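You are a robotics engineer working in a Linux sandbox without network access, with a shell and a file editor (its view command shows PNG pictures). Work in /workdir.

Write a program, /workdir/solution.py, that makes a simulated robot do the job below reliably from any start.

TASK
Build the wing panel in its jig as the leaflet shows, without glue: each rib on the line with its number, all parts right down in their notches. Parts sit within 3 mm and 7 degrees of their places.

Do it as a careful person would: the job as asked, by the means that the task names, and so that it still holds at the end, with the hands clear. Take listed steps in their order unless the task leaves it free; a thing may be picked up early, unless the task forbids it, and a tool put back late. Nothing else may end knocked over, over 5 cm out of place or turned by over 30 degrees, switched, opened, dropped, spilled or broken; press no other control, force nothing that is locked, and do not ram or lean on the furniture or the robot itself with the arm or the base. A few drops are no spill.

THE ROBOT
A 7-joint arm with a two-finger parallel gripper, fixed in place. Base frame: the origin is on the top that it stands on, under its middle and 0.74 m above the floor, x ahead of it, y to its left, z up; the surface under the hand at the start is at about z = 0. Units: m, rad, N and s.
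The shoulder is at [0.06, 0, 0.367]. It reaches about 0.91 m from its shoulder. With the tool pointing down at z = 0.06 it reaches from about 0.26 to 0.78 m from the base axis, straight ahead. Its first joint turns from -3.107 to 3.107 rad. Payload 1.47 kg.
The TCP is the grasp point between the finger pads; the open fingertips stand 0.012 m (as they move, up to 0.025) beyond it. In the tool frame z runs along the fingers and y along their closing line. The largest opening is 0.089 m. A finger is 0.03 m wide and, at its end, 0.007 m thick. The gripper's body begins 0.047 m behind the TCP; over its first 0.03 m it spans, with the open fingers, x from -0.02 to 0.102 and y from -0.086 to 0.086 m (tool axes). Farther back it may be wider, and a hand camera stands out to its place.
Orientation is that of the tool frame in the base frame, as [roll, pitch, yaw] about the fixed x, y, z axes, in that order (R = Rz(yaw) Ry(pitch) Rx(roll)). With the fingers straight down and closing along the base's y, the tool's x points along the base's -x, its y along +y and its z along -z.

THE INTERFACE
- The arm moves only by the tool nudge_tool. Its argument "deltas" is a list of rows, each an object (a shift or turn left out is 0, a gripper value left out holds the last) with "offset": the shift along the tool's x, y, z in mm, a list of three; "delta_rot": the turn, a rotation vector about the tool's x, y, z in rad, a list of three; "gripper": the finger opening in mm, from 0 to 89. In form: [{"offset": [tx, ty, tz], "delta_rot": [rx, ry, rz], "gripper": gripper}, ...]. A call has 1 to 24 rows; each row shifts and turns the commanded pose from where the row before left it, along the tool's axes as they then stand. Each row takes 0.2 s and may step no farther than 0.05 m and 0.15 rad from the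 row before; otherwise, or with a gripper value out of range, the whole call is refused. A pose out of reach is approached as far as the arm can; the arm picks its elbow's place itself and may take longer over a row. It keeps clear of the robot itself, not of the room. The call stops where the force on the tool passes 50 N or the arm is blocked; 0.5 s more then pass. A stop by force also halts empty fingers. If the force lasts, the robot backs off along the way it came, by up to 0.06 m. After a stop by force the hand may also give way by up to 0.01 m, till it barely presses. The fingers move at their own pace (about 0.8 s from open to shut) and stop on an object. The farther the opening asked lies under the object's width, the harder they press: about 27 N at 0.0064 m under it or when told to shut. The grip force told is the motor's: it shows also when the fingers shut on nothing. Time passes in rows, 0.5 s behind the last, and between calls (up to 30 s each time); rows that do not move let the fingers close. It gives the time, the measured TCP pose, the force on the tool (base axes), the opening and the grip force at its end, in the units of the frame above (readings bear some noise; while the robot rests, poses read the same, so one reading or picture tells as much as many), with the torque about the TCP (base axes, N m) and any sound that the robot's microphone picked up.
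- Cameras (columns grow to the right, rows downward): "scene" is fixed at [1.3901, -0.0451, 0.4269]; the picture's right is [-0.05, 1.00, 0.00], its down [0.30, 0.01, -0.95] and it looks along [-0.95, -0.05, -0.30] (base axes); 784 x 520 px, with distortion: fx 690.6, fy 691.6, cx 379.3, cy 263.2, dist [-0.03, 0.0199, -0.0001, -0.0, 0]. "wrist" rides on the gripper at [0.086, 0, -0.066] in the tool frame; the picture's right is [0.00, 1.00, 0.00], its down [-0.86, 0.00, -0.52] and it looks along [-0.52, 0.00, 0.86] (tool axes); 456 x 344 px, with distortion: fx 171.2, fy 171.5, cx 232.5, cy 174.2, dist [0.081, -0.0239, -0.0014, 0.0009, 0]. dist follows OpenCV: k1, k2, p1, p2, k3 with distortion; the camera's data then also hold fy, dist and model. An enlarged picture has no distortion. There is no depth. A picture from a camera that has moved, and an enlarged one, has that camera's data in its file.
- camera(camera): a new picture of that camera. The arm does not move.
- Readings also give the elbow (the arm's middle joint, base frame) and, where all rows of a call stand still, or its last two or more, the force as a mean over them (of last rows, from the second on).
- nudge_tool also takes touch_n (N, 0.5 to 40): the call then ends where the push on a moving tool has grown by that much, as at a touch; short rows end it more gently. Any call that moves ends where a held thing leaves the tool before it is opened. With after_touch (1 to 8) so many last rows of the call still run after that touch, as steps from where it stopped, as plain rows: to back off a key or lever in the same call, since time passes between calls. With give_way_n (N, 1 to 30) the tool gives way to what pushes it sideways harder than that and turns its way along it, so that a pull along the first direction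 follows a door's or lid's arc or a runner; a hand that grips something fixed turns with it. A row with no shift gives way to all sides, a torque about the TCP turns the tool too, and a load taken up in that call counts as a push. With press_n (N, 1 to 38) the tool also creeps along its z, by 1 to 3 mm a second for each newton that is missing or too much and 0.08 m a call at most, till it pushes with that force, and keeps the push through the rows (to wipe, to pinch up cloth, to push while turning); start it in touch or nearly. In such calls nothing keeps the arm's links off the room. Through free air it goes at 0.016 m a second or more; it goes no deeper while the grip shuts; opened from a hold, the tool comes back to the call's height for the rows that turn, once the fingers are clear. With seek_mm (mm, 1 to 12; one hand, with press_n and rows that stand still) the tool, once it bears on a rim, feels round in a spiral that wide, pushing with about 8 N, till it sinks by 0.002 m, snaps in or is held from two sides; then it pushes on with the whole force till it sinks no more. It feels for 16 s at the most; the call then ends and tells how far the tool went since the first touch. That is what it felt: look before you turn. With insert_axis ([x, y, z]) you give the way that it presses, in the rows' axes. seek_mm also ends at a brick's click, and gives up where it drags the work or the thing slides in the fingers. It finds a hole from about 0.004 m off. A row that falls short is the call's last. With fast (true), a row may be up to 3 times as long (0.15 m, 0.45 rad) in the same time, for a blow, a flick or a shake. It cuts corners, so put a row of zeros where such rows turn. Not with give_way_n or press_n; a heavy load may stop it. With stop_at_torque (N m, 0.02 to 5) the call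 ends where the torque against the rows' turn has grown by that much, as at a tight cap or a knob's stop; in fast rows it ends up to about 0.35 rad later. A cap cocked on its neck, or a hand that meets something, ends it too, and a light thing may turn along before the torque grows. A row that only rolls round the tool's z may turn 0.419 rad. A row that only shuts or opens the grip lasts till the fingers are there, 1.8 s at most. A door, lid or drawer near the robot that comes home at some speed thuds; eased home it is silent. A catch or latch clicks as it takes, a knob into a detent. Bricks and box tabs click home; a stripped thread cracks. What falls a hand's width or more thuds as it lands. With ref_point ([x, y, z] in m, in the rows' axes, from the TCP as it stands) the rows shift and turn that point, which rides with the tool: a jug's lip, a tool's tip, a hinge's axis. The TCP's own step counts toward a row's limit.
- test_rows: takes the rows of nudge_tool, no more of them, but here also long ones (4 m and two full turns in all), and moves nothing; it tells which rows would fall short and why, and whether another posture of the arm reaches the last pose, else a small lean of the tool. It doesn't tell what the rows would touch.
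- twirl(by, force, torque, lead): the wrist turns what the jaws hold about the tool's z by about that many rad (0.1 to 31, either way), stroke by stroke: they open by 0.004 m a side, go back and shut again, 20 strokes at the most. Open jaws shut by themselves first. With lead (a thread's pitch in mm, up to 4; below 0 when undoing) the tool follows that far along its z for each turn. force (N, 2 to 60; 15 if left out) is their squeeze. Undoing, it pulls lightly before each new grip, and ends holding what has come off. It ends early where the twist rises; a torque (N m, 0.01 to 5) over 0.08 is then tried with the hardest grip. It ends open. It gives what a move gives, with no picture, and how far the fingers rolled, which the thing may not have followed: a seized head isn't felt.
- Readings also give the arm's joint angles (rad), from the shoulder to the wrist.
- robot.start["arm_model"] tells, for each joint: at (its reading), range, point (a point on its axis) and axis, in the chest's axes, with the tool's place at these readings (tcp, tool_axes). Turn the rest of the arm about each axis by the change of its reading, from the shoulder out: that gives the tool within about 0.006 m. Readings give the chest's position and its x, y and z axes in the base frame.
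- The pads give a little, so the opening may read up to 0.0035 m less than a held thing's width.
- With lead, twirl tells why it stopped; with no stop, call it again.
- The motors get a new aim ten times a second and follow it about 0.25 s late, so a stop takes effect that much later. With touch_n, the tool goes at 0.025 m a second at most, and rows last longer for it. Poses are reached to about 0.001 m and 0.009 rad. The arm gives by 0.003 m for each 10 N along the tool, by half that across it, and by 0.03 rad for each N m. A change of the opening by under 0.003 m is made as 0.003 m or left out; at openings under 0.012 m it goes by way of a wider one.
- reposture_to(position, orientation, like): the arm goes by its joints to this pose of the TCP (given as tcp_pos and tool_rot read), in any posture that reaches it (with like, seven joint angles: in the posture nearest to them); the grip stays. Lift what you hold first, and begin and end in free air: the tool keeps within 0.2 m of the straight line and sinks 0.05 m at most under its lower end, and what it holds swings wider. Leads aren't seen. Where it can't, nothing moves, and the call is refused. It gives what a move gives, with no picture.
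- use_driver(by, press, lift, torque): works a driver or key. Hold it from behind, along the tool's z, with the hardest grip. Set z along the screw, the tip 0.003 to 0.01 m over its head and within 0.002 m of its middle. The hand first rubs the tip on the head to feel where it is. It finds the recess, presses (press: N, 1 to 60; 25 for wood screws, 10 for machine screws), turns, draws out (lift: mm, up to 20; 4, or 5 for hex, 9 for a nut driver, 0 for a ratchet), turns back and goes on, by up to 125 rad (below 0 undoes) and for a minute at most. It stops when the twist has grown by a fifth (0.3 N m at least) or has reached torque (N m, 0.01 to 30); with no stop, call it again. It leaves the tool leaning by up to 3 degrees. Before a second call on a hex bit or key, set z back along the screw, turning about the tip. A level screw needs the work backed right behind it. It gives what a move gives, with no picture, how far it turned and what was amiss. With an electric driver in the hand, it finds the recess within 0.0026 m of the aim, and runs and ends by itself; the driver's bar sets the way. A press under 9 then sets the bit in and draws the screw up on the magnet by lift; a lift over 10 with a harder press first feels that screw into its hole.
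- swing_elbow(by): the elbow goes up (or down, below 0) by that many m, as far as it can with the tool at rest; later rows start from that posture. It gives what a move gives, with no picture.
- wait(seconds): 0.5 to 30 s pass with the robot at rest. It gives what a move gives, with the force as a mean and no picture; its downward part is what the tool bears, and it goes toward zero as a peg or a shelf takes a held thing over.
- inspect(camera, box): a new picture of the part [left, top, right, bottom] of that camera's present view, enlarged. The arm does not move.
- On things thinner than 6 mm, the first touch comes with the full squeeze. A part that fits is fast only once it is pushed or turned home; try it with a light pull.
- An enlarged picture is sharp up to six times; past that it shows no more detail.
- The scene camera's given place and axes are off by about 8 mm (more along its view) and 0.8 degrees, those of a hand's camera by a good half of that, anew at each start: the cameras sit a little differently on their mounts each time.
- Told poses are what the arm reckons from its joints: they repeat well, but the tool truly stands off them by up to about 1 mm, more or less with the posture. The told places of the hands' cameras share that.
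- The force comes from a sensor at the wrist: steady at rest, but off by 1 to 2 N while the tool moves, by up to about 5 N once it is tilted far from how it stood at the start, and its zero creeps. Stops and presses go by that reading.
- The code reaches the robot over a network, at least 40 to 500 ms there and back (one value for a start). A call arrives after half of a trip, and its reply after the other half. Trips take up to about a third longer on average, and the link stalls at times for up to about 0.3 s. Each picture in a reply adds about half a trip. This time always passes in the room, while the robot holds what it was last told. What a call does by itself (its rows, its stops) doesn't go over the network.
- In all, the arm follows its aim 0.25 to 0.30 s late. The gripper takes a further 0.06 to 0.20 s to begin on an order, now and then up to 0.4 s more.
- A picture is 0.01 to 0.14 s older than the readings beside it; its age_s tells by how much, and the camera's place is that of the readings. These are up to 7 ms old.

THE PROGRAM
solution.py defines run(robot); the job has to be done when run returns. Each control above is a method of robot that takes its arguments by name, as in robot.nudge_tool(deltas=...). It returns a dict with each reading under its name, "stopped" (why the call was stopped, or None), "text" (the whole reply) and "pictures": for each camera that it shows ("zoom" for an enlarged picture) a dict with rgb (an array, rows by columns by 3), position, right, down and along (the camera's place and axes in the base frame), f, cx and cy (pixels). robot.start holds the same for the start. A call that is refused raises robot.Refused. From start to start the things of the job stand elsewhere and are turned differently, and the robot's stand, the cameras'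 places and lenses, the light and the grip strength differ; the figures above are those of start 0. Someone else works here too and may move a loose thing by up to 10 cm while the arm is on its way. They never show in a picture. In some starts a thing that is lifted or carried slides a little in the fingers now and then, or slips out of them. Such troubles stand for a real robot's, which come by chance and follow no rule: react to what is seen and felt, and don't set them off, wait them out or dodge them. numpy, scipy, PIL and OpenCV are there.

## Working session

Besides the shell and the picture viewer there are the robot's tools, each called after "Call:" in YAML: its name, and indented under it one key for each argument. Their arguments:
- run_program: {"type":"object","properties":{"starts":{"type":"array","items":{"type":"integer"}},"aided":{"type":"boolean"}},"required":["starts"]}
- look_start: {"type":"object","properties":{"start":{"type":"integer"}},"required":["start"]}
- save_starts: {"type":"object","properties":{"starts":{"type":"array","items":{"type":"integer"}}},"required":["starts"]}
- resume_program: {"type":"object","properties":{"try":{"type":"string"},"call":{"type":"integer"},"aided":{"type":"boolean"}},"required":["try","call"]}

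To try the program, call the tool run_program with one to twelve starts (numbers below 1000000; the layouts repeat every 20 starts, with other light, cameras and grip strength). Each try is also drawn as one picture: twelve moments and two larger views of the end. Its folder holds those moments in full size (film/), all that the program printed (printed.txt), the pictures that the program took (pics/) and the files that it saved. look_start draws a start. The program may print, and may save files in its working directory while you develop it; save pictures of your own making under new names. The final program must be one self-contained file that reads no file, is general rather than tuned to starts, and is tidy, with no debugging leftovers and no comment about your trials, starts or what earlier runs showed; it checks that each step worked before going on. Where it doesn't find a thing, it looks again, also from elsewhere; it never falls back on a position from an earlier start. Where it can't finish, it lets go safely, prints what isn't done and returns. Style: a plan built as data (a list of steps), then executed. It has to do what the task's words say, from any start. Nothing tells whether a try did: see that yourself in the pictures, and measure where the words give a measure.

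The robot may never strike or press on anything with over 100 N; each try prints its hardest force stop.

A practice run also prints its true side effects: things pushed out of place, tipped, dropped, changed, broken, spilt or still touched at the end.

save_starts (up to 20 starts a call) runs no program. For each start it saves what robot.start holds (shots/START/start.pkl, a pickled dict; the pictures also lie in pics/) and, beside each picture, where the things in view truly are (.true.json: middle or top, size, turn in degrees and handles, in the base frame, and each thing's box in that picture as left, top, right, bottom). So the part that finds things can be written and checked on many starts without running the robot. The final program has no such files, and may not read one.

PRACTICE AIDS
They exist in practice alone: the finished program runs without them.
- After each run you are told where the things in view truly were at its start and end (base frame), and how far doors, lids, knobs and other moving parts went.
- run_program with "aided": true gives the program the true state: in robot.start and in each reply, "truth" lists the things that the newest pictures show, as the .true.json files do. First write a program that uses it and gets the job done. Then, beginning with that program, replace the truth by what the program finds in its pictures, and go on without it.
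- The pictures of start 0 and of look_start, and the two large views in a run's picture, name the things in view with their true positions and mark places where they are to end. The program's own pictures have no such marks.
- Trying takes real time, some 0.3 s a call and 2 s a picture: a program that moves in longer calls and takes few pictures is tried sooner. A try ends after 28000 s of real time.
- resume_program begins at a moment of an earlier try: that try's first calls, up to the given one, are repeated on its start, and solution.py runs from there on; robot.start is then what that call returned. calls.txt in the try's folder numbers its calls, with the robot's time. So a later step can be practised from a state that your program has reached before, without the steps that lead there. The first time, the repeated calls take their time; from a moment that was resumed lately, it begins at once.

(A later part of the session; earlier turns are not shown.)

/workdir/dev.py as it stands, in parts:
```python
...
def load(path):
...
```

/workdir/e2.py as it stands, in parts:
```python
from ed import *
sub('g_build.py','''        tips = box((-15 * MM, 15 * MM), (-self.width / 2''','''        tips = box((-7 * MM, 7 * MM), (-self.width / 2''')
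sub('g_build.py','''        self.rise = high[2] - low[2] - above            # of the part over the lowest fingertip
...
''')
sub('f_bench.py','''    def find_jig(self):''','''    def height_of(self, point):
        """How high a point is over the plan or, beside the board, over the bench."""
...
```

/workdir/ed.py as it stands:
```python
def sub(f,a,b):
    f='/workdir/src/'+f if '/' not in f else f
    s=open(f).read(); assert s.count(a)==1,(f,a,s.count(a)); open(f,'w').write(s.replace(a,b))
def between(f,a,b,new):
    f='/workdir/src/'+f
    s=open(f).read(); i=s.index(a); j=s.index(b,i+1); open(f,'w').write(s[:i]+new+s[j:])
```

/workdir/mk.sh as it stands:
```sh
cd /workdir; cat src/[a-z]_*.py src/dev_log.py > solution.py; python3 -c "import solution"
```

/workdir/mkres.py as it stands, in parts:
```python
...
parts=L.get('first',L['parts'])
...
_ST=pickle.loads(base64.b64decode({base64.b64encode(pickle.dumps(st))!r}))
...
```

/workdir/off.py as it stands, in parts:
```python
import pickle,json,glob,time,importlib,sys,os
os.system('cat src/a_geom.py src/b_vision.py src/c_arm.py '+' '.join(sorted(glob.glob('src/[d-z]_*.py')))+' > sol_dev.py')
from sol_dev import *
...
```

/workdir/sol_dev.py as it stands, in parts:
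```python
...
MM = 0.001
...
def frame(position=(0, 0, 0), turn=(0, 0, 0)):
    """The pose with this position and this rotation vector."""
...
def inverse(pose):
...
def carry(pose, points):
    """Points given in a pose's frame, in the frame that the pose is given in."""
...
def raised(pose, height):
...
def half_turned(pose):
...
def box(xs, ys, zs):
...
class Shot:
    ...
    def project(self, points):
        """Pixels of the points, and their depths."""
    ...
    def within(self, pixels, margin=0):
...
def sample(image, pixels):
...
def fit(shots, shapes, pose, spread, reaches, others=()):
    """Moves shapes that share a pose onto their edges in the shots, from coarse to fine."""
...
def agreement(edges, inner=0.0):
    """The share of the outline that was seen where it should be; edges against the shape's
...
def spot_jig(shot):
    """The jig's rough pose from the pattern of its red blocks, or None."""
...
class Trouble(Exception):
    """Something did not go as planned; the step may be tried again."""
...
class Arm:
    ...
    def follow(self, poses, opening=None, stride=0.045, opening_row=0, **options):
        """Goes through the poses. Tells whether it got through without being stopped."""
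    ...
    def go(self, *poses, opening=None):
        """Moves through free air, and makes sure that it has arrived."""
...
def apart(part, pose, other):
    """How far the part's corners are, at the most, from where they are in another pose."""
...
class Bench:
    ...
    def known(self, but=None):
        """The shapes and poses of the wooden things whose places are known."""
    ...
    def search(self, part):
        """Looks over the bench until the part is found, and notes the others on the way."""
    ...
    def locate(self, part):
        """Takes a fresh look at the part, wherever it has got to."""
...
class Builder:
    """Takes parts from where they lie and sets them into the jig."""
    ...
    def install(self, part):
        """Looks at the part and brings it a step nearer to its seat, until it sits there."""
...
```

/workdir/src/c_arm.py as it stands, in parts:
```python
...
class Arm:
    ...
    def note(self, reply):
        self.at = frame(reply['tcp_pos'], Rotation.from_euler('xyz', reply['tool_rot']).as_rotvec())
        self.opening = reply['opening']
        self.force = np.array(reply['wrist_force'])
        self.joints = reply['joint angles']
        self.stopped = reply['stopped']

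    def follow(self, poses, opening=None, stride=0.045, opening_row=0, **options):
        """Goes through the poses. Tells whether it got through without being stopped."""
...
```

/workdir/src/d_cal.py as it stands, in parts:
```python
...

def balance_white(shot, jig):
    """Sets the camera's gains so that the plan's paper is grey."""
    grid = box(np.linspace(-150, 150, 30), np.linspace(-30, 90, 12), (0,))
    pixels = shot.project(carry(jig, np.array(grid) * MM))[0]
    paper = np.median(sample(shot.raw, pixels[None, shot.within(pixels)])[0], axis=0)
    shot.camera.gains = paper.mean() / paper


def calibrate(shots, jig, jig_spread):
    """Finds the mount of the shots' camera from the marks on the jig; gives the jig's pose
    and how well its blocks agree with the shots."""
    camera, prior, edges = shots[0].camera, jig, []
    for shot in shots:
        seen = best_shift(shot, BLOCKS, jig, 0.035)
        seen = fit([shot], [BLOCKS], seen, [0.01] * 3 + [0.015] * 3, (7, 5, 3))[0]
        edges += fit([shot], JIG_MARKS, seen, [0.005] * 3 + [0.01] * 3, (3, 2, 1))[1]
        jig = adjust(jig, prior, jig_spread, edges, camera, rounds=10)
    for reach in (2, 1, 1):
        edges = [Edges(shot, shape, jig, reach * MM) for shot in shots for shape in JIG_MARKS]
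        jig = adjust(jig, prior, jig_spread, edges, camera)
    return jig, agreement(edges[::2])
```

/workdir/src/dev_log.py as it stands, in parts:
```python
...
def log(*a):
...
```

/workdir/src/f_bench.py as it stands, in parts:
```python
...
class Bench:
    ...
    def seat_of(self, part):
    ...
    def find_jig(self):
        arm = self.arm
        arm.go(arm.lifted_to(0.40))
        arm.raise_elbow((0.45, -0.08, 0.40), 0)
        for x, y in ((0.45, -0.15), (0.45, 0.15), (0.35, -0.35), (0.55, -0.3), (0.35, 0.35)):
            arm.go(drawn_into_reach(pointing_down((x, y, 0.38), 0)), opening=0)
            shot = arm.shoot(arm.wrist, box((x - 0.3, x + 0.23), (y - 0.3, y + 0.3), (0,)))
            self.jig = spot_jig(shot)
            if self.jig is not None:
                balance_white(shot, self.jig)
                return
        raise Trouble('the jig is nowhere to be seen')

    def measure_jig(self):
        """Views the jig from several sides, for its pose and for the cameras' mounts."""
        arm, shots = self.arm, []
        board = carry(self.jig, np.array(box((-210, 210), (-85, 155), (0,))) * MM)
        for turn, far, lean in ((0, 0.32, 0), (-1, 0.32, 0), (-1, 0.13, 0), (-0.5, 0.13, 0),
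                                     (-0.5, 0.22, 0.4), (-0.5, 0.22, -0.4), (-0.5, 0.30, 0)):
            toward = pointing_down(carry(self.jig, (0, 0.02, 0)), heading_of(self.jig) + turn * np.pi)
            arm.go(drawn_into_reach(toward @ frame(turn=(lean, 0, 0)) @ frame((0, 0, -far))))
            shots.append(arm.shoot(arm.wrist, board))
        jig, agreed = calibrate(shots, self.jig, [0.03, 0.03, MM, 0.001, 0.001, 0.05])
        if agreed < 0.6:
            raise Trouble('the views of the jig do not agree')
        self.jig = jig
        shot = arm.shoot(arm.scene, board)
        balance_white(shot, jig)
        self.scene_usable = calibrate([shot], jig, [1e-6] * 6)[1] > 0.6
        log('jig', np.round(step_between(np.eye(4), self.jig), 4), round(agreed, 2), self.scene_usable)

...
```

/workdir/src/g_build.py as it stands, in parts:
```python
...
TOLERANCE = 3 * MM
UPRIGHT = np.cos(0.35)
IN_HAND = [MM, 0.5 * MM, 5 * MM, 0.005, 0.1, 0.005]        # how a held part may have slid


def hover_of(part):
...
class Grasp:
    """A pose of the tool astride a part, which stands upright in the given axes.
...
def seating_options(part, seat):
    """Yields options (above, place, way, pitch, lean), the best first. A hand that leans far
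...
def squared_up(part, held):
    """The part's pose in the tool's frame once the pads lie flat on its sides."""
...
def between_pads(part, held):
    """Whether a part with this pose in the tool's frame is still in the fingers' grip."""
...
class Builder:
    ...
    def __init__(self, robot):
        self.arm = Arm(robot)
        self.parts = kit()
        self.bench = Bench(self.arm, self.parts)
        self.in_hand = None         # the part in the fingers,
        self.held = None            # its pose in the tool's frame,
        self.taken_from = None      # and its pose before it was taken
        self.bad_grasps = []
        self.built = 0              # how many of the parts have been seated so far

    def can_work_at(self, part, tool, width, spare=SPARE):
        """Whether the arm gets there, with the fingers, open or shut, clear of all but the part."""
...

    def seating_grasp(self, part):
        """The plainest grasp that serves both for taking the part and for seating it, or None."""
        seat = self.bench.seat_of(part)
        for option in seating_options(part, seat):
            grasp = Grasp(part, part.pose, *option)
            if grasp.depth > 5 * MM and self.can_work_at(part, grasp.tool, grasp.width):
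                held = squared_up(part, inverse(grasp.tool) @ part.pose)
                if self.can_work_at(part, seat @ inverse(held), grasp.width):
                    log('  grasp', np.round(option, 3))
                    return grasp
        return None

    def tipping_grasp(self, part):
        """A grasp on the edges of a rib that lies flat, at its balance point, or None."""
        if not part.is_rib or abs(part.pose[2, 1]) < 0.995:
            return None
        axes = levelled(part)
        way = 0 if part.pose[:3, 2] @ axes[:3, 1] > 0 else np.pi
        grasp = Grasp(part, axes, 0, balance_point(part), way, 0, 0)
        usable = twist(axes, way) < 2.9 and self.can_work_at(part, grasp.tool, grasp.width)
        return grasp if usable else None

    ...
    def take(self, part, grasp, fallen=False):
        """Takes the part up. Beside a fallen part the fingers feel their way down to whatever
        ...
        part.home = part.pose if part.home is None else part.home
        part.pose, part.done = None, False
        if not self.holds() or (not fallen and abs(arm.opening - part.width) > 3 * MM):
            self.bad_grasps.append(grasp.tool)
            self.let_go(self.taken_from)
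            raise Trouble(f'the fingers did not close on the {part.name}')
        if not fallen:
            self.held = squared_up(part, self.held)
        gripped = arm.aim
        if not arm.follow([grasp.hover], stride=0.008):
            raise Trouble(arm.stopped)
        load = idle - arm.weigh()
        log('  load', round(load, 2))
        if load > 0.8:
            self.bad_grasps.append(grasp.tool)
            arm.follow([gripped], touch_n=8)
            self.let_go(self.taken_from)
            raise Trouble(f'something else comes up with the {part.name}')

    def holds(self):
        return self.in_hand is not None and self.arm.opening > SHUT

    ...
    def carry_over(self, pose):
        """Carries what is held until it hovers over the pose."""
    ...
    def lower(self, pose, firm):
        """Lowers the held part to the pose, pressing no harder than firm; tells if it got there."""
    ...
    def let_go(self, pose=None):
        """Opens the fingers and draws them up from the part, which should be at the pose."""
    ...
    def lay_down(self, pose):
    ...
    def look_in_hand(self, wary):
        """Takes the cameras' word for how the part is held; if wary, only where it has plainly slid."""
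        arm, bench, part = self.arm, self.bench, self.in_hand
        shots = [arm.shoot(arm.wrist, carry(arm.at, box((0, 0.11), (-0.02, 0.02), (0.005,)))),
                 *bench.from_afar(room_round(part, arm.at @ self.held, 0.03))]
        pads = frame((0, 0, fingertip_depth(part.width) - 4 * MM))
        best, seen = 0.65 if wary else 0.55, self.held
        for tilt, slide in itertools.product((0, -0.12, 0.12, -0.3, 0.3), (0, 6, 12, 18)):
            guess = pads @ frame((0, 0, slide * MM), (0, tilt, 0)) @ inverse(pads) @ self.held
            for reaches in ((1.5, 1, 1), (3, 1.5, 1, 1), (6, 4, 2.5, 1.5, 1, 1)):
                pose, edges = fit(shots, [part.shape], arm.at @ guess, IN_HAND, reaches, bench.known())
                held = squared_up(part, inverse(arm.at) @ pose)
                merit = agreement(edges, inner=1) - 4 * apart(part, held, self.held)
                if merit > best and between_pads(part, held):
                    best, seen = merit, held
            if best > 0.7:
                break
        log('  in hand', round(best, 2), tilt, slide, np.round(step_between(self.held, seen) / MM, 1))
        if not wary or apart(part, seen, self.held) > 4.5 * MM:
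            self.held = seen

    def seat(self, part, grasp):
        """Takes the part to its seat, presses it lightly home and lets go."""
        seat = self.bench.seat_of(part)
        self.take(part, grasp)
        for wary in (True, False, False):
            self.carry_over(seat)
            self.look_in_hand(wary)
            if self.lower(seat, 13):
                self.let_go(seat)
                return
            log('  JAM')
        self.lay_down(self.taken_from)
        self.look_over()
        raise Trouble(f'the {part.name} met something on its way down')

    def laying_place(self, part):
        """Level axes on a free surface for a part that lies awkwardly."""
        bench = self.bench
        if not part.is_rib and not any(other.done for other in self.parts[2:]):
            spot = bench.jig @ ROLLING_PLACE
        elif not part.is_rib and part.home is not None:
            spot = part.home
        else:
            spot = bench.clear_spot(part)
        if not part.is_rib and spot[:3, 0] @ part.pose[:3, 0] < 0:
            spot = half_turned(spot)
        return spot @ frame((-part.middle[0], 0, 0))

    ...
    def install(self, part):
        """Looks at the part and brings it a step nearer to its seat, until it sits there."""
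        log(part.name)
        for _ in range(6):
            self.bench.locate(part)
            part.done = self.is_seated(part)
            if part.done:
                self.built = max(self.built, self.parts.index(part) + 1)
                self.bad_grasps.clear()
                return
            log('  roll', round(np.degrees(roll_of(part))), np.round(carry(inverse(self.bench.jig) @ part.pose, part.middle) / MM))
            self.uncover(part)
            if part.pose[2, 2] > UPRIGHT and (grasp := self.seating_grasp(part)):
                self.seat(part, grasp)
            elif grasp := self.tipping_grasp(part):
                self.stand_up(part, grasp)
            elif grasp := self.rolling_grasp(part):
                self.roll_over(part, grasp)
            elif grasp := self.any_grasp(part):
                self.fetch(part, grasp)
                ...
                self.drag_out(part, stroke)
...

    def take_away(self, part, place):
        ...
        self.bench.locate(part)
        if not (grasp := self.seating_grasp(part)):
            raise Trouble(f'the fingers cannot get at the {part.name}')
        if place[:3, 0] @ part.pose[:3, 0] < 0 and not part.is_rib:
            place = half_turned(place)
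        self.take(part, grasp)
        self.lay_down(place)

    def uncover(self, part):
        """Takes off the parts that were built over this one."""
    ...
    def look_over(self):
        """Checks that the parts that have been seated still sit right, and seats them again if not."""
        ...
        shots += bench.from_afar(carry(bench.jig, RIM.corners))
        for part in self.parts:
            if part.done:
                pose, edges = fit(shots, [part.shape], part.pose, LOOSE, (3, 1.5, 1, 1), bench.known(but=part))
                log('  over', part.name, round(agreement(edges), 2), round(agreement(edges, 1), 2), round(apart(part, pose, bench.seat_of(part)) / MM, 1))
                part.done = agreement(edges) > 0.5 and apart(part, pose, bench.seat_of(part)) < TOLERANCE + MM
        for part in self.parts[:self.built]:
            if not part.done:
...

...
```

```bash
cd /workdir && python3 - <<'E'
from ed import *
sub('g_build.py',"""IN_HAND = [MM, 0.5 * MM, 5 * MM, 0.005, 0.1, 0.005]        # how a held part may have slid
""","""IN_HAND = [MM, 0.5 * MM, 5 * MM, 0.005, 0.1, 0.005]        # how a held part may have slid
IN_JIG = [0.2 * MM, 2 * MM, MM, 0.01, 0.01, 0.02]          # the play of a seated part
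""")
between('g_build.py',"        best, seen = 0.65 if wary else 0.55, self.held","        log('  in hand'","""        best, seen = 0.35, self.held
        for tilt, slide in itertools.product((0, -0.12, 0.12, -0.3, 0.3), (0, 6, 12, 18)):
            guess = pads @ frame((0, 0, slide * MM), (0, tilt, 0)) @ inverse(pads) @ self.held
            for reaches in ((1.5, 1, 1), (3, 1.5, 1, 1), (6, 4, 2.5, 1.5, 1, 1)):
                pose, edges = fit(shots, [part.shape], arm.at @ guess, IN_HAND, reaches, bench.known())
                held = squared_up(part, inverse(arm.at) @ pose)
                merit = agreement(edges, inner=1) - min(25 * apart(part, held, self.held), 0.15)
                if merit > best and between_pads(part, held):
                    best, seen = merit, held
            if best > 0.6:
                break
""")
E
grep -n "def between" -A8 ed.py; grep -n "in hand" -B3 -A3 src/g_build.py
```

```text
4:def between(f,a,b,new):
5-    f='/workdir/src/'+f
6-    s=open(f).read(); i=s.index(a); j=s.index(b,i+1); open(f,'w').write(s[:i]+new+s[j:])
330-                    best, seen = merit, held
331-            if best > 0.6:
332-                break
333:        log('  in hand', round(best, 2), tilt, slide, np.round(step_between(self.held, seen) / MM, 1))
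334-        if not wary or apart(part, seen, self.held) > 4.5 * MM:
335-            self.held = seen
336-
```

Call:
save_starts:
  starts: [100,101,102,103,104,105,106,107,108,109,110,111,112,113,114,115,116,117,118,119]

```text
shots/100: start.pkl, pics/000_scene.true.json, pics/000_wrist.true.json
shots/101: start.pkl, pics/000_scene.true.json, pics/000_wrist.true.json
shots/102: start.pkl, pics/000_scene.true.json, pics/000_wrist.true.json
shots/103: start.pkl, pics/000_scene.true.json, pics/000_wrist.true.json
shots/104: start.pkl, pics/000_scene.true.json, pics/000_wrist.true.json
shots/105: start.pkl, pics/000_scene.true.json, pics/000_wrist.true.json
shots/106: start.pkl, pics/000_scene.true.json, pics/000_wrist.true.json
shots/107: start.pkl, pics/000_scene.true.json, pics/000_wrist.true.json
shots/108: start.pkl, pics/000_scene.true.json, pics/000_wrist.true.json
shots/109: start.pkl, pics/000_scene.true.json, pics/000_wrist.true.json
shots/110: start.pkl, pics/000_scene.true.json, pics/000_wrist.true.json
shots/111: start.pkl, pics/000_scene.true.json, pics/000_wrist.true.json
shots/112: start.pkl, pics/000_scene.true.json, pics/000_wrist.true.json
shots/113: start.pkl, pics/000_scene.true.json, pics/000_wrist.true.json
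shots/114: start.pkl, pics/000_scene.true.json, pics/000_wrist.true.json
shots/115: start.pkl, pics/000_scene.true.json, pics/000_wrist.true.json
shots/116: start.pkl, pics/000_scene.true.json, pics/000_wrist.true.json
shots/117: start.pkl, pics/000_scene.true.json, pics/000_wrist.true.json
shots/118: start.pkl, pics/000_scene.true.json, pics/000_wrist.true.json
shots/119: start.pkl, pics/000_scene.true.json, pics/000_wrist.true.json
```

```bash
cd /workdir && python3 - <<'E'
from ed import *
sub('g_build.py',"if best > 0.6:","if best > 0.65:")
E
cat > t44.py <<'E'
import glob,pickle,numpy as np,os,sys
from PIL import Image
rows=[]
for d in sorted(glob.glob('runs/0[3-5]*_start*')):
    if not os.path.exists(d+'/log.pkl') or os.path.getsize(d+'/log.pkl')>2e7: continue
    L=pickle.load(open(d+'/log.pkl','rb'));n=int(d.split('start')[1])
    if n in [r[0] for r in rows]: continue
    rows.append((n,L['cams']['wrist'][1].round(2),L['cams']['scene'][1].round(2)))
w=np.array([r[1] for r in rows]);s=np.array([r[2] for r in rows]);print(len(rows),w.min(0),w.max(0),s.min(0),s.max(0))
for r in sorted(rows,key=lambda r:r[1][0]/r[1][2])[:3]+sorted(rows,key=lambda r:r[1][0]/r[1][2])[-3:]: print(r)
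im=np.array(Image.open('runs/050_start48/pics/005_zoom.png').convert('RGB')).astype(float)
b=im.sum(2);m=b>np.percentile(b,95);print(np.median(im[m],0),(im[m]>=254).mean(0))
E
python3 t44.py; python3 - <<'E'
from PIL import Image,ImageDraw
W=Image.new('RGB',(228*7,172*3))
for i in range(20):
    m=Image.open(f'/workdir/shots/{100+i}/pics/000_wrist.png').convert('RGB').resize((228,172));ImageDraw.Draw(m).text((2,2),str(100+i),fill=(255,0,255));W.paste(m,(228*(i%7),172*(i//7)))
W.save('/workdir/tmp/a.png')
E
```

```text
40 [0.92000002 0.97000003 0.97000003] [1.03999996 1.         1.10000002] [0.93000001 0.97000003 0.94999999] [1.03999996 1.01999998 1.08000004]
(55, array([0.92, 1.  , 1.1 ], dtype=float32), array([0.96, 0.98, 1.07], dtype=float32))
(43, array([0.96, 0.98, 1.06], dtype=float32), array([0.95, 0.99, 1.06], dtype=float32))
(34, array([0.96, 0.99, 1.05], dtype=float32), array([0.98, 0.98, 1.04], dtype=float32))
(30, array([1.03, 1.  , 0.97], dtype=float32), array([1.04, 1.01, 0.95], dtype=float32))
(37, array([1.04, 0.99, 0.97], dtype=float32), array([1.02, 0.99, 0.98], dtype=float32))
(38, array([1.04, 0.99, 0.97], dtype=float32), array([1.01, 0.99, 0.99], dtype=float32))
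[155. 207. 239.] [0.         0.         0.05980023]
```

View /workdir/tmp/a.png

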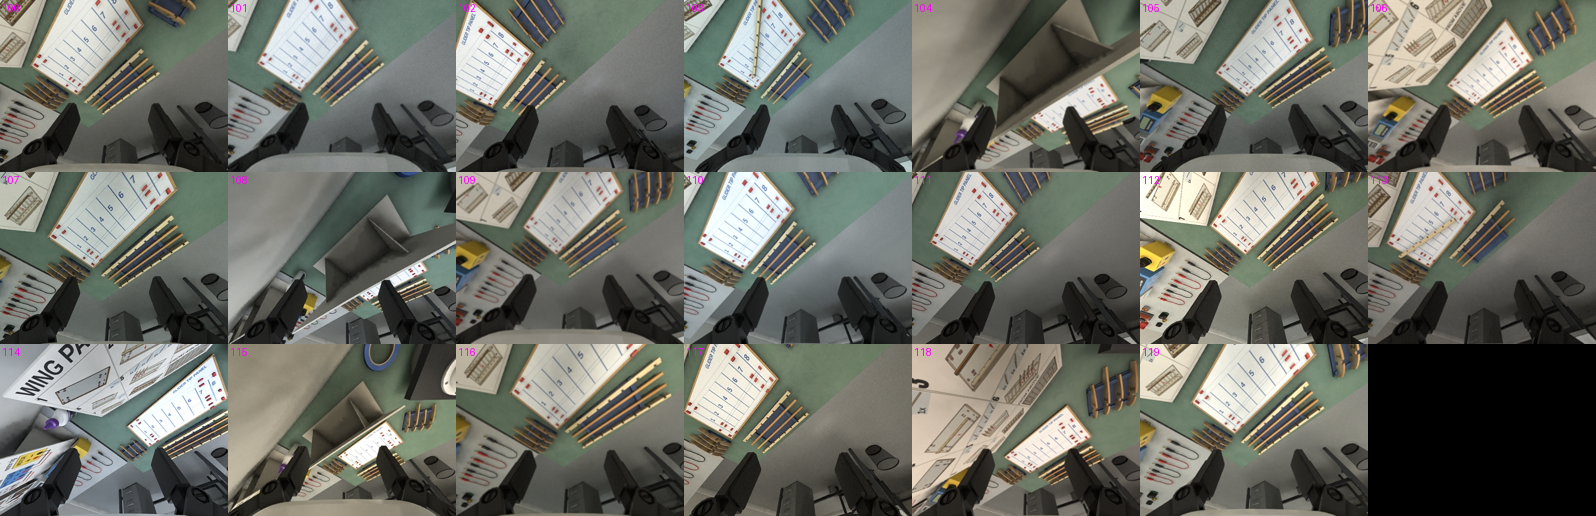

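Call:
save_starts:
  starts: [120,121,122,123,124,125,126,127,128,129,130,131,132,133,134,135,136,137,138,139]

```text
shots/120: start.pkl, pics/000_scene.true.json, pics/000_wrist.true.json
shots/121: start.pkl, pics/000_scene.true.json, pics/000_wrist.true.json
shots/122: start.pkl, pics/000_scene.true.json, pics/000_wrist.true.json
shots/123: start.pkl, pics/000_scene.true.json, pics/000_wrist.true.json
shots/124: start.pkl, pics/000_scene.true.json, pics/000_wrist.true.json
shots/125: start.pkl, pics/000_scene.true.json, pics/000_wrist.true.json
shots/126: start.pkl, pics/000_scene.true.json, pics/000_wrist.true.json
shots/127: start.pkl, pics/000_scene.true.json, pics/000_wrist.true.json
shots/128: start.pkl, pics/000_scene.true.json, pics/000_wrist.true.json
shots/129: start.pkl, pics/000_scene.true.json, pics/000_wrist.true.json
shots/130: start.pkl, pics/000_scene.true.json, pics/000_wrist.true.json
shots/131: start.pkl, pics/000_scene.true.json, pics/000_wrist.true.json
shots/132: start.pkl, pics/000_scene.true.json, pics/000_wrist.true.json
shots/133: start.pkl, pics/000_scene.true.json, pics/000_wrist.true.json
shots/134: start.pkl, pics/000_scene.true.json, pics/000_wrist.true.json
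shots/135: start.pkl, pics/000_scene.true.json, pics/000_wrist.true.json
shots/136: start.pkl, pics/000_scene.true.json, pics/000_wrist.true.json
shots/137: start.pkl, pics/000_scene.true.json, pics/000_wrist.true.json
shots/138: start.pkl, pics/000_scene.true.json, pics/000_wrist.true.json
shots/139: start.pkl, pics/000_scene.true.json, pics/000_wrist.true.json
```

Call:
save_starts:
  starts: [140,141,142,143,144,145,146,147,148,149,150,151,152,153,154,155,156,157,158,159]

```text
shots/140: start.pkl, pics/000_scene.true.json, pics/000_wrist.true.json
shots/141: start.pkl, pics/000_scene.true.json, pics/000_wrist.true.json
shots/142: start.pkl, pics/000_scene.true.json, pics/000_wrist.true.json
shots/143: start.pkl, pics/000_scene.true.json, pics/000_wrist.true.json
start 144: the simulator could not run this start; take another
shots/145: start.pkl, pics/000_scene.true.json, pics/000_wrist.true.json
shots/146: start.pkl, pics/000_scene.true.json, pics/000_wrist.true.json
shots/147: start.pkl, pics/000_scene.true.json, pics/000_wrist.true.json
shots/148: start.pkl, pics/000_scene.true.json, pics/000_wrist.true.json
shots/149: start.pkl, pics/000_scene.true.json, pics/000_wrist.true.json
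start 150: the simulator could not run this start; take another
shots/151: start.pkl, pics/000_scene.true.json, pics/000_wrist.true.json
shots/152: start.pkl, pics/000_scene.true.json, pics/000_wrist.true.json
shots/153: start.pkl, pics/000_scene.true.json, pics/000_wrist.true.json
shots/154: start.pkl, pics/000_scene.true.json, pics/000_wrist.true.json
shots/155: start.pkl, pics/000_scene.true.json, pics/000_wrist.true.json
shots/156: start.pkl, pics/000_scene.true.json, pics/000_wrist.true.json
shots/157: start.pkl, pics/000_scene.true.json, pics/000_wrist.true.json
shots/158: start.pkl, pics/000_scene.true.json, pics/000_wrist.true.json
shots/159: start.pkl, pics/000_scene.true.json, pics/000_wrist.true.json
```

Call:
save_starts:
  starts: [160,161,162,163,164,165,166,167,168,169,170,171,172,173,174,175,176,177,178,179]

```text
shots/160: start.pkl, pics/000_scene.true.json, pics/000_wrist.true.json
shots/161: start.pkl, pics/000_scene.true.json, pics/000_wrist.true.json
shots/162: start.pkl, pics/000_scene.true.json, pics/000_wrist.true.json
shots/163: start.pkl, pics/000_scene.true.json, pics/000_wrist.true.json
shots/164: start.pkl, pics/000_scene.true.json, pics/000_wrist.true.json
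shots/165: start.pkl, pics/000_scene.true.json, pics/000_wrist.true.json
shots/166: start.pkl, pics/000_scene.true.json, pics/000_wrist.true.json
shots/167: start.pkl, pics/000_scene.true.json, pics/000_wrist.true.json
shots/168: start.pkl, pics/000_scene.true.json, pics/000_wrist.true.json
shots/169: start.pkl, pics/000_scene.true.json, pics/000_wrist.true.json
shots/170: start.pkl, pics/000_scene.true.json, pics/000_wrist.true.json
shots/171: start.pkl, pics/000_scene.true.json, pics/000_wrist.true.json
shots/172: start.pkl, pics/000_scene.true.json, pics/000_wrist.true.json
shots/173: start.pkl, pics/000_scene.true.json, pics/000_wrist.true.json
shots/174: start.pkl, pics/000_scene.true.json, pics/000_wrist.true.json
shots/175: start.pkl, pics/000_scene.true.json, pics/000_wrist.true.json
shots/176: start.pkl, pics/000_scene.true.json, pics/000_wrist.true.json
shots/177: start.pkl, pics/000_scene.true.json, pics/000_wrist.true.json
shots/178: start.pkl, pics/000_scene.true.json, pics/000_wrist.true.json
shots/179: start.pkl, pics/000_scene.true.json, pics/000_wrist.true.json
```

Call:
save_starts:
  starts: [180,181,182,183,184,185,186,187,188,189,190,191,192,193,194,195,196,197,198,199]

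```text
shots/180: start.pkl, pics/000_scene.true.json, pics/000_wrist.true.json
shots/181: start.pkl, pics/000_scene.true.json, pics/000_wrist.true.json
shots/182: start.pkl, pics/000_scene.true.json, pics/000_wrist.true.json
shots/183: start.pkl, pics/000_scene.true.json, pics/000_wrist.true.json
shots/184: start.pkl, pics/000_scene.true.json, pics/000_wrist.true.json
shots/185: start.pkl, pics/000_scene.true.json, pics/000_wrist.true.json
shots/186: start.pkl, pics/000_scene.true.json, pics/000_wrist.true.json
shots/187: start.pkl, pics/000_scene.true.json, pics/000_wrist.true.json
shots/188: start.pkl, pics/000_scene.true.json, pics/000_wrist.true.json
shots/189: start.pkl, pics/000_scene.true.json, pics/000_wrist.true.json
shots/190: start.pkl, pics/000_scene.true.json, pics/000_wrist.true.json
shots/191: start.pkl, pics/000_scene.true.json, pics/000_wrist.true.json
shots/192: start.pkl, pics/000_scene.true.json, pics/000_wrist.true.json
shots/193: start.pkl, pics/000_scene.true.json, pics/000_wrist.true.json
shots/194: start.pkl, pics/000_scene.true.json, pics/000_wrist.true.json
shots/195: start.pkl, pics/000_scene.true.json, pics/000_wrist.true.json
shots/196: start.pkl, pics/000_scene.true.json, pics/000_wrist.true.json
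shots/197: start.pkl, pics/000_scene.true.json, pics/000_wrist.true.json
shots/198: start.pkl, pics/000_scene.true.json, pics/000_wrist.true.json
shots/199: start.pkl, pics/000_scene.true.json, pics/000_wrist.true.json
```

```bash
cd /workdir; cat > t45.py <<'E'
import glob,numpy as np,os,cv2
from PIL import Image,ImageDraw
R={}
for d in glob.glob('shots/*')+glob.glob('runs/0[3-5]*_start*'):
    n=int(d.split('start')[-1].split('/')[-1])
    if n in R or not os.path.exists(d+'/pics/000_wrist.png'): continue
    row=[]
    for c in ('wrist','scene'):
        im=np.array(Image.open(d+f'/pics/000_{c}.png').convert('RGB')).astype(np.float32)
        b=im.sum(2);m=b>np.percentile(b,90);w=np.median(im[m],0)
        g=b/3;lap=np.abs(cv2.Laplacian(g,cv2.CV_32F))
        row+=[np.log(w[0]/w[2]),np.log(w[1]**2/w[0]/w[2])/2,np.percentile(g,95),np.median(lap),np.percentile(lap,99)/np.percentile(g,95)]
    R[n]=(d,row)
ns=np.array(sorted(R));A=np.array([R[n][1] for n in ns]);print(len(ns))
for j,name in enumerate([c+' '+k for c in 'ws' for k in ('r/b','g','bright','noise','sharp')]):
    o=np.argsort(A[:,j]);print(name,'med %.2f'%np.median(A[:,j]),' '.join('%d:%.2f'%(ns[i],A[i,j]) for i in list(o[:4])),'...',' '.join('%d:%.2f'%(ns[i],A[i,j]) for i in o[-4:]))
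E
python3 t45.py
```

```text
146
w r/b med 0.02 48:-0.44 175:-0.12 103:-0.10 131:-0.07 ... 49:0.20 1:0.26 6:0.31 167:0.38
w g med 0.01 1:-0.02 186:-0.02 12:-0.02 154:-0.02 ... 174:0.04 49:0.06 6:0.06 48:0.08
w bright med 220.33 193:137.00 167:142.33 156:161.33 135:165.67 ... 168:253.33 7:253.67 170:254.00 179:255.00
w noise med 3.67 104:1.67 190:2.00 181:2.00 171:2.00 ... 51:6.67 31:6.67 16:7.00 146:7.67
w sharp med 0.35 161:0.14 143:0.16 101:0.16 156:0.17 ... 146:0.81 159:0.81 44:0.87 47:0.87
s r/b med 0.10 186:-0.05 101:-0.04 3:-0.01 114:-0.00 ... 0:0.20 133:0.24 102:0.24 188:0.25
s g med 0.02 10:-0.03 40:-0.02 54:-0.01 155:-0.01 ... 42:0.05 133:0.05 149:0.06 117:0.08
s bright med 193.50 141:158.67 43:160.67 164:162.67 115:162.67 ... 170:233.33 106:239.00 181:239.67 4:251.67
s noise med 3.67 115:1.67 169:1.67 175:1.67 40:1.67 ... 34:5.67 145:5.67 7:5.67 191:6.00
s sharp med 0.51 54:0.30 161:0.30 135:0.31 130:0.32 ... 134:0.79 53:0.80 102:0.85 11:0.88
```

```bash
cd /workdir && python3 - <<'E'
from ed import *
between('d_cal.py','def balance_white','def calibrate','''def balance_white(shot, jig=None):
    """Sets the camera's gains so that the plan's paper is grey; until the jig has been found,
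    the brightest pixels stand in for it."""
    if jig is None:
        brightness = shot.raw.sum(2)
        colours = shot.raw[brightness >= np.percentile(brightness, 95)]
    else:
        grid = box(np.linspace(-150, 150, 30), np.linspace(-30, 90, 12), (0,))
        pixels = shot.project(carry(jig, np.array(grid) * MM))[0]
        colours = sample(shot.raw, pixels[None, shot.within(pixels)])[0]
    paper = np.median(colours, axis=0)
    shot.camera.gains = paper.mean() / paper


''')
sub('f_bench.py',"""            self.jig = spot_jig(shot)
""","""            balance_white(shot)
            self.jig = spot_jig(shot)
""")
sub('f_bench.py',"""        for turn, far, lean in ((0, 0.32, 0), (-1, 0.32, 0), (-1, 0.13, 0), (-0.5, 0.13, 0),
                                     (-0.5, 0.22, 0.4)""","""        for turn, far, lean in ((0, 0.32, 0), (-1, 0.32, 0), (-1, 0.13, 0), (-0.5, 0.13, 0),
                                (-0.5, 0.22, 0.4)""")
between('g_build.py',"    def seat(self, part, grasp):","    def laying_place",'''    def is_down(self, seat):
        """Whether the held part, which has met something early, has come to its seat after all."""
        self.look_in_hand(wary=False)
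        return apart(self.in_hand, self.arm.at @ self.held, seat) < TOLERANCE

    def seat(self, part, grasp):
        """Takes the part to its seat, presses it lightly home and lets go."""
        seat = self.bench.seat_of(part)
        self.take(part, grasp)
        for wary in (True, False, False):
            self.carry_over(seat)
            self.look_in_hand(wary)
            if self.lower(seat, 13) or self.is_down(seat):
                self.let_go(seat)
                return
            log('  JAM')
            self.draw_out()
        self.lay_down(self.taken_from)
        self.look_over()
        raise Trouble(f'the {part.name} met something on its way down')

''')
sub('g_build.py',"""        gripped = arm.aim
        if not arm.follow([grasp.hover], stride=0.008):
""","""        gripped = arm.aim
        self.draw_out()
        if not arm.follow([grasp.hover], stride=0.008):
""")
sub('g_build.py',"""    def holds(self):
""",'''    def draw_out(self):
        """If the held part is a rib in its notches, wiggles it up out of them. Friction takes the
        strips along, but they drop back at each turn."""
        arm, part = self.arm, self.in_hand
        seat = self.bench.seat_of(part)
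        if part.is_rib and apart(part, arm.at @ self.held, seat) < 16 * MM:
            self.stirred = True
            wiggles = [frame((1.5 * side * seat[:3, 1] + (0, 0, 2.5 * step)) * MM) @ arm.aim
                       for step, side in enumerate((1, -1) * 3 + (0,), 1)]
            if not arm.follow(wiggles, stride=0.0015):
                raise Trouble(arm.stopped)

    def holds(self):
''')
sub('g_build.py',"""        self.built = 0              # how many of the parts have been seated so far
""","""        self.built = 0              # how many of the parts have been seated so far
        self.stirred = False        # whether they may have shifted since they were looked over
""")
sub('g_build.py',"""                self.bad_grasps.clear()
                return
""","""                self.bad_grasps.clear()
                return self.look_over() if self.stirred else None
""")
between('g_build.py',"        for part in self.parts:\n            if part.done:\n                pose, edges = fit(shots","        for part in self.parts[:self.built]","""        self.stirred = False
        for part in self.parts:
            if part.done:
                seat = bench.seat_of(part)
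                pose, edges = fit(shots, [part.shape], seat, IN_JIG, (2, 1.5, 1), bench.known(but=part))
                log('  over', part.name, round(agreement(edges), 2), round(agreement(edges, 1), 2), round(apart(part, pose, seat) / MM, 1))
                part.done = agreement(edges) > 0.58 and apart(part, pose, seat) < TOLERANCE
""")
E
sed -n '/    def install/,/^# ------.*the plan/p' src/g_build.py | head -120 | grep -n "stirred\|look_over"
```

```text
10:                return self.look_over() if self.stirred else None
63:    def look_over(self):
69:        self.stirred = False
```

```bash
cd /workdir && python3 - <<'E'
from ed import *
sub('c_arm.py',"""        self.stopped = reply['stopped']
""","""        self.stopped = reply['stopped']
        self.time = reply['time_s']
""")
sub('g_build.py',"""        for _ in range(6):
            self.bench.locate(part)
""","""        for _ in range(6):
            if self.arm.time > PATIENCE:
                raise Trouble('the job has taken too long')
            self.bench.locate(part)
""")
sub('g_build.py',"""UPRIGHT = np.cos(0.35)
""","""UPRIGHT = np.cos(0.35)
PATIENCE = 3000             # seconds for the whole job
""")
E
cat > tmp/pre2.py <<'E'
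def prelude(b):
    for p in b.parts: p.home=_ST['parts'][p.name]
    b.uncover(b.parts[0])
    b.built=3
E
python3 mkres.py runs/050_start45 11 0 tmp/pre2.py; grep -n "over rib 8" runs/050_start{45,46,47,51}/log.txt | cut -c1-60; sed -n '393,396p' runs/050_start45/calls.txt | cut -c1-100
```

```text
runs/050_start45/log.txt:207:[392]   over rib 8 0.98 0.91 1.
runs/050_start45/log.txt:234:[435]   over rib 8 0.99 0.95 1.
runs/050_start46/log.txt:208:[383]   over rib 8 0.96 0.93 2.
runs/050_start46/log.txt:239:[429]   over rib 8 0.99 0.94 1.
runs/050_start47/log.txt:214:[400]   over rib 8 0.97 0.94 1.
runs/050_start47/log.txt:241:[443]   over rib 8 0.98 0.96 1.
runs/050_start51/log.txt:216:[392]   over rib 8 0.99 0.95 1.
runs/050_start51/log.txt:244:[436]   over rib 8 0.99 0.97 1.
393 554.4 s nudge_tool
394 554.5 s inspect
395 554.8 s inspect
396 556.5 s nudge_tool
```

Call:
resume_program:
  try: "050_start45"
  call: 395

```text
start 45: the program ran to its end; ended at 828 s after 184 calls; force stops 0; side effects: none; picture: runs/056_start45/film.png
truly, at the start (base frame, m): leading edge middle [0.576, 0.027, 0.019], turned 133.0 degrees; trailing edge middle [0.497, -0.047, 0.018], turned 133.0 degrees; spruce spar middle [0.55, 0.002, 0.016], turned 133.0 degrees; spruce spar middle [0.524, -0.022, 0.016], turned 133.0 degrees; wing rib middle [0.641, -0.348, 0.019], turned 135.0 degrees; wing rib middle [0.303, 0.119, 0.019], turned 111.0 degrees; wing rib middle [0.669, -0.368, 0.019], turned 135.0 degrees; wing rib middle [0.6, -0.294, 0.019], turned 135.0 degrees; wing rib middle [0.288, 0.185, 0.019], turned 111.0 degrees; wing rib middle [0.628, -0.314, 0.019], turned 135.0 degrees; wing rib middle [0.329, 0.092, 0.019], turned 111.0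 degrees; wing rib middle [0.308, 0.157, 0.019], turned 111.0 degrees; leaflet middle [0.226, -0.371, 0.133], turned 136.0 degrees; masking tape middle [-0.042, -0.198, 0.013], turned -45.0 degrees; glue bottle middle [0.403, -0.615, 0.088], turned 155.0 degrees
truly, at the end (base frame, m): leading edge middle [0.475, -0.111, 0.019], turned 135.0 degrees; trailing edge middle [0.379, -0.208, 0.018], turned 127.0 degrees; spruce spar middle [0.55, 0.002, 0.016], turned 133.0 degrees; spruce spar middle [0.446, -0.142, 0.016], turned 135.0 degrees; wing rib middle [0.642, -0.348, 0.026], turned 134.0 degrees; wing rib middle [0.306, 0.118, 0.019], turned 111.0 degrees; wing rib middle [0.669, -0.369, 0.026], turned 134.0 degrees; wing rib middle [0.603, -0.296, 0.019], turned 135.0 degrees; wing rib middle [0.29, 0.185, 0.019], turned 111.0 degrees; wing rib middle [0.63, -0.317, 0.019], turned 135.0 degrees; wing rib middle [0.33, 0.092, 0.019], turned 110.0 degrees; wing rib middle [0.308, 0.156, 0.019], turned 111.0 degrees; leaflet middle [0.226, -0.371, 0.133], turned 136.0 degrees; stick rest middle [0.537, -0.01, 0.006], turned 133.0 degrees; rib holder middle [0.645, -0.326, 0.007], turned 135.0 degrees; glue bottle middle [0.403, -0.615, 0.088], turned 155.0 degrees
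The wing panel is built.
```

```bash
cd /workdir; grep -v "ease\|   |\|hover\|    ~\|grasp" runs/051_start45/log.txt | cut -c1-130 | head -50
```

```text
grep: runs/051_start45/log.txt: No such file or directory
```

```bash
cd /workdir && cat > tmp/pre3.py <<'E'
_take=Builder.take;_look=Builder.look_in_hand;_FAKE=[1]
def take(self,part,grasp,fallen=False):
    if _FAKE[0]: grasp.tool=raised(grasp.tool,.012)
    _take(self,part,grasp,fallen)
    if _FAKE[0]: self.held=frame((0,0,-.012))@self.held
def look(self,wary):
    if not (wary and _FAKE[0]): _look(self,wary)
Builder.take=take;Builder.look_in_hand=look
def prelude(b):
    for p in b.parts: p.home=_ST['parts'][p.name]
    b.install(b.parts[9]);b.install(b.parts[10]);_FAKE[0]=0
    b.uncover(b.parts[0])
    b.built=3
E
python3 mkres.py runs/050_start46 9 0 tmp/pre3.py; grep -n "\] rib 7" runs/050_start46/log.txt; python3 - <<'E'
import re
n=int(re.search(r'\[(\d+)\] rib 7',open('/workdir/runs/050_start46/log.txt').read())[1])
print(open('/workdir/runs/050_start46/calls.txt').read().split('\n')[n-2:n+5])
E
```

```text
20:[62]   identify [ 0.261 -0.012  0.018] rib 7 0.93
167:[317] rib 7
['316 488.4 s inspect', '317 488.7 s inspect', '318 490.6 s nudge_tool', '319 490.9 s inspect', '320 492.6 s nudge_tool', '321 492.9 s inspect', '322 495.3 s nudge_tool']
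```

Call:
resume_program:
  try: "050_start46"
  call: 317

```text
start 46: the program ran to its end; ended at 761 s after 182 calls; force stops 0; side effects: wing rib is still touched; picture: runs/057_start46/film.png
truly, at the start (base frame, m): leading edge middle [0.554, -0.035, 0.019], turned 133.0 degrees; trailing edge middle [0.475, -0.108, 0.018], turned 133.0 degrees; spruce spar middle [0.528, -0.059, 0.016], turned 133.0 degrees; spruce spar middle [0.502, -0.084, 0.016], turned 133.0 degrees; wing rib middle [0.603, -0.386, 0.019], turned 135.0 degrees; wing rib middle [0.226, 0.002, 0.019], turned 133.0 degrees; wing rib middle [0.631, -0.406, 0.019], turned 135.0 degrees; wing rib middle [0.561, -0.331, 0.019], turned 135.0 degrees; wing rib middle [0.186, 0.058, 0.019], turned 133.0 degrees; wing rib middle [0.589, -0.351, 0.019], turned 135.0 degrees; wing rib middle [0.26, -0.013, 0.019], turned 133.0 degrees; wing rib middle [0.216, 0.039, 0.019], turned 133.0 degrees; leaflet middle [0.231, -0.406, 0.133], turned 134.0 degrees; masking tape middle [-0.078, -0.233, 0.013], turned -45.0 degrees; glue bottle middle [0.368, -0.65, 0.088], turned 155.0 degrees
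truly, at the end (base frame, m): leading edge middle [0.44, -0.146, 0.019], turned 135.0 degrees; trailing edge middle [0.344, -0.244, 0.018], turned 127.0 degrees; spruce spar middle [0.528, -0.059, 0.016], turned 133.0 degrees; spruce spar middle [0.41, -0.176, 0.016], turned 135.0 degrees; wing rib middle [0.489, -0.306, 0.025], turned 135.0 degrees; wing rib middle [0.461, -0.274, 0.025], turned 135.0 degrees; wing rib middle [0.434, -0.243, 0.025], turned 135.0 degrees; wing rib middle [0.406, -0.211, 0.025], turned 135.0 degrees; wing rib middle [0.186, 0.057, 0.057], turned 133.0 degrees; wing rib middle [0.59, -0.351, 0.019], turned 136.0 degrees; wing rib middle [0.259, -0.015, 0.019], turned 133.0 degrees; wing rib middle [0.216, 0.039, 0.019], turned 133.0 degrees; rib holder middle [0.226, 0.024, 0.007], turned 133.0 degrees; stick rest middle [0.515, -0.071, 0.006], turned 133.0 degrees; orange t-shirt middle [-0.102, 0.309, 0.03], its own corners (two of the hem, then the upper outer ends) [[-0.032, 0.349, 0.002], [-0.114, 0.337, 0.005], [-0.153, 0.378, 0.001], [0.0, 0.285, 0.001]], the middle of its top edge [-0.188, 0.257, 0.009], 18% lying open; masking tape middle [-0.078, -0.233, 0.013], turned -45.0 degrees
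EXC Trouble('the arm did not get where it was sent')
```

```bash
cd /workdir; d=$(ls -d runs/*_start46 | tail -1); grep -v "   |\|hover\|    ~\|grasp" $d/log.txt | cut -c1-130 | head -36;  grep "over " $d/log.txt | grep -v hover | tail -3; grep -h " load" $d/log.txt runs/056*/log.txt | awk '{printf "%s ",$3}'
```

```text
[1] rib 7
[5]   refit rib 7 [0.95 0.91] [ 0.3 -0.8 -0.1  0.1 -0.2  3.5]
[5]   misfit 121.4
[5]   roll 0 [221.  -9.   6.]
[10]   shut 0.004 [-0.6 -0.8 -1.   2.  -0.1 -8.4] [-0.3  0.3 -0.4]
[12]   load -0.3
[15]   ease [ 0.6  0.  19.8] [0.3 0.1 1.9]
[16]   ease [ 0.6  0.  19.7] [-0.9  0.3  7. ]
[17]   ease [ 0.8  0.  19.5] [-1.2  0.4 13.3]
[20]   in hand 0.72 0 12 [ -3.9   0.  -11.6   0.   38.1   0. ]
[20]   JAM
[24]   in hand 0.87 0 0 [-0.1  0.  -0.1  0.  -2.8  0. ]
[26]   ease [ 0.4 -0.2  0.7] [-0.2  0.1 -0.2]
[27]   ease [ 0.1 -0.2  0.2] [-1.6  0.4  4.3]
[37]   refit rib 7 [0.99 0.98 0.7 ] [-0.2 -0.9  0.2  0.7  2.8 -0.4]
[37]   misfit 1.0
[50]   over leading edge 0.85 0.84 0.6
[50]   over lower spar 0.9 0.92 0.4
[50]   over trailing edge 0.92 0.91 0.7
[50]   over rib 1 0.94 0.91 0.7
[50]   over rib 2 0.95 0.94 0.8
[50]   over rib 3 0.98 0.92 0.9
[50]   over rib 4 0.86 0.79 1.4
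[50]   over rib 5 0.92 0.84 1.6
[50]   over rib 6 0.97 0.91 1.0
[50]   over rib 7 0.96 0.91 1.1
[50] rib 8
[54]   refit rib 8 [0.92 0.94] [ 0.  -0.7  0.5  0.9 -2.1  5.8]
[54]   misfit 146.8
[54]   roll 0 [289. -15.   7.]
[59]   shut 0.004 [ 2.5 -0.9 -1.1 -1.9  5.8  2.5] [-0.5  0.5 -0.5]
[61]   load -0.3
[65]   ease [ 0.3  0.8 19.7] [0.6 0.3 1.6]
[66]   ease [ 0.5  0.8 19.5] [0.  0.5 7.2]
[67]   ease [ 0.7  0.9 19.3] [-0.6  0.2 14.2]
[70]   in hand 0.69 0 12 [ -5.7  -0.  -11.4  -0.   39.2  -0. ]
[100]   over rib 6 0.97 0.9 1.1
[100]   over rib 7 0.97 0.91 1.2
[100]   over rib 8 0.98 0.9 1.3
-0.3 -0.3 0.2 0.1 0.7 0.1 -0.3 0.0 -0.1 0.0 0.3 0.3 0.0 0.2 
```

```bash
cd /workdir && python3 - <<'E'
from ed import *
between('g_build.py',"    def seating_grasp(self, part):","    def tipping_grasp",'''    def seating_grasp(self, part, place=None):
        """The plainest grasp that serves both for taking the part and for setting it down in its
        seat or at another place, or None."""
        seat = self.bench.seat_of(part) if place is None else place
        for option in seating_options(part, seat):
            grasp = Grasp(part, part.pose, *option)
            if grasp.depth > 5 * MM and self.can_work_at(part, grasp.tool, grasp.width):
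                held = squared_up(part, inverse(grasp.tool) @ part.pose)
                if self.can_work_at(part, seat @ inverse(held), grasp.width):
                    log('  grasp', np.round(option, 3))
                    return grasp
        return None

''')
between('g_build.py',"        if not (grasp := self.seating_grasp(part)):\n            raise Trouble(f'the fingers cannot get at","        self.take(part, grasp)\n        self.lay_down(place)","""        if place[:3, 0] @ part.pose[:3, 0] < 0 and not part.is_rib:
            place = half_turned(place)
        if not (grasp := self.seating_grasp(part, place)):
            raise Trouble(f'the fingers cannot get at the {part.name}')
""")
sub('g_build.py',"if load > 0.8:","if load > 0.95:")
E
grep -v "   |\|hover\|    ~\|grasp" runs/057_start46/log.txt | cut -c1-130 | awk '{n=substr($1,2)+0} n>=70&&n<=90'; grep -n "def take_away" -A12 src/g_build.py; sh mk.sh; cat >> src/dev_log.py <<'E'
PATIENCE=1600
E
sh mk.sh
```

```text
[70]   in hand 0.69 0 12 [ -5.7  -0.  -11.4  -0.   39.2  -0. ]
[70]   JAM
[74]   in hand 0.86 0 0 [-0.   0.   0.3 -0.  -0.5  0. ]
[76]   ease [ 0.2 -0.7  0.6] [0.2 0.8 0.3]
[77]   ease [ 0.3 -0.7  0.4] [-1.2  0.8  6.8]
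[87]   refit rib 8 [0.96 0.97 0.91] [-0.6 -1.   0.1  0.8  0.7  1.7]
[87]   misfit 1.3
528:    def take_away(self, part, place):
529-        """Takes an upright part to a place where one of its kind has lain before."""
530-        self.bench.locate(part)
531-        if place[:3, 0] @ part.pose[:3, 0] < 0 and not part.is_rib:
532-            place = half_turned(place)
533-        if not (grasp := self.seating_grasp(part, place)):
534-            raise Trouble(f'the fingers cannot get at the {part.name}')
535-        self.take(part, grasp)
536-        self.lay_down(place)
537-
538-    def uncover(self, part):
539-        """Takes off the parts that were built over this one."""
540-        for later in self.parts[:max(self.parts.index(part), 2):-1]:
```

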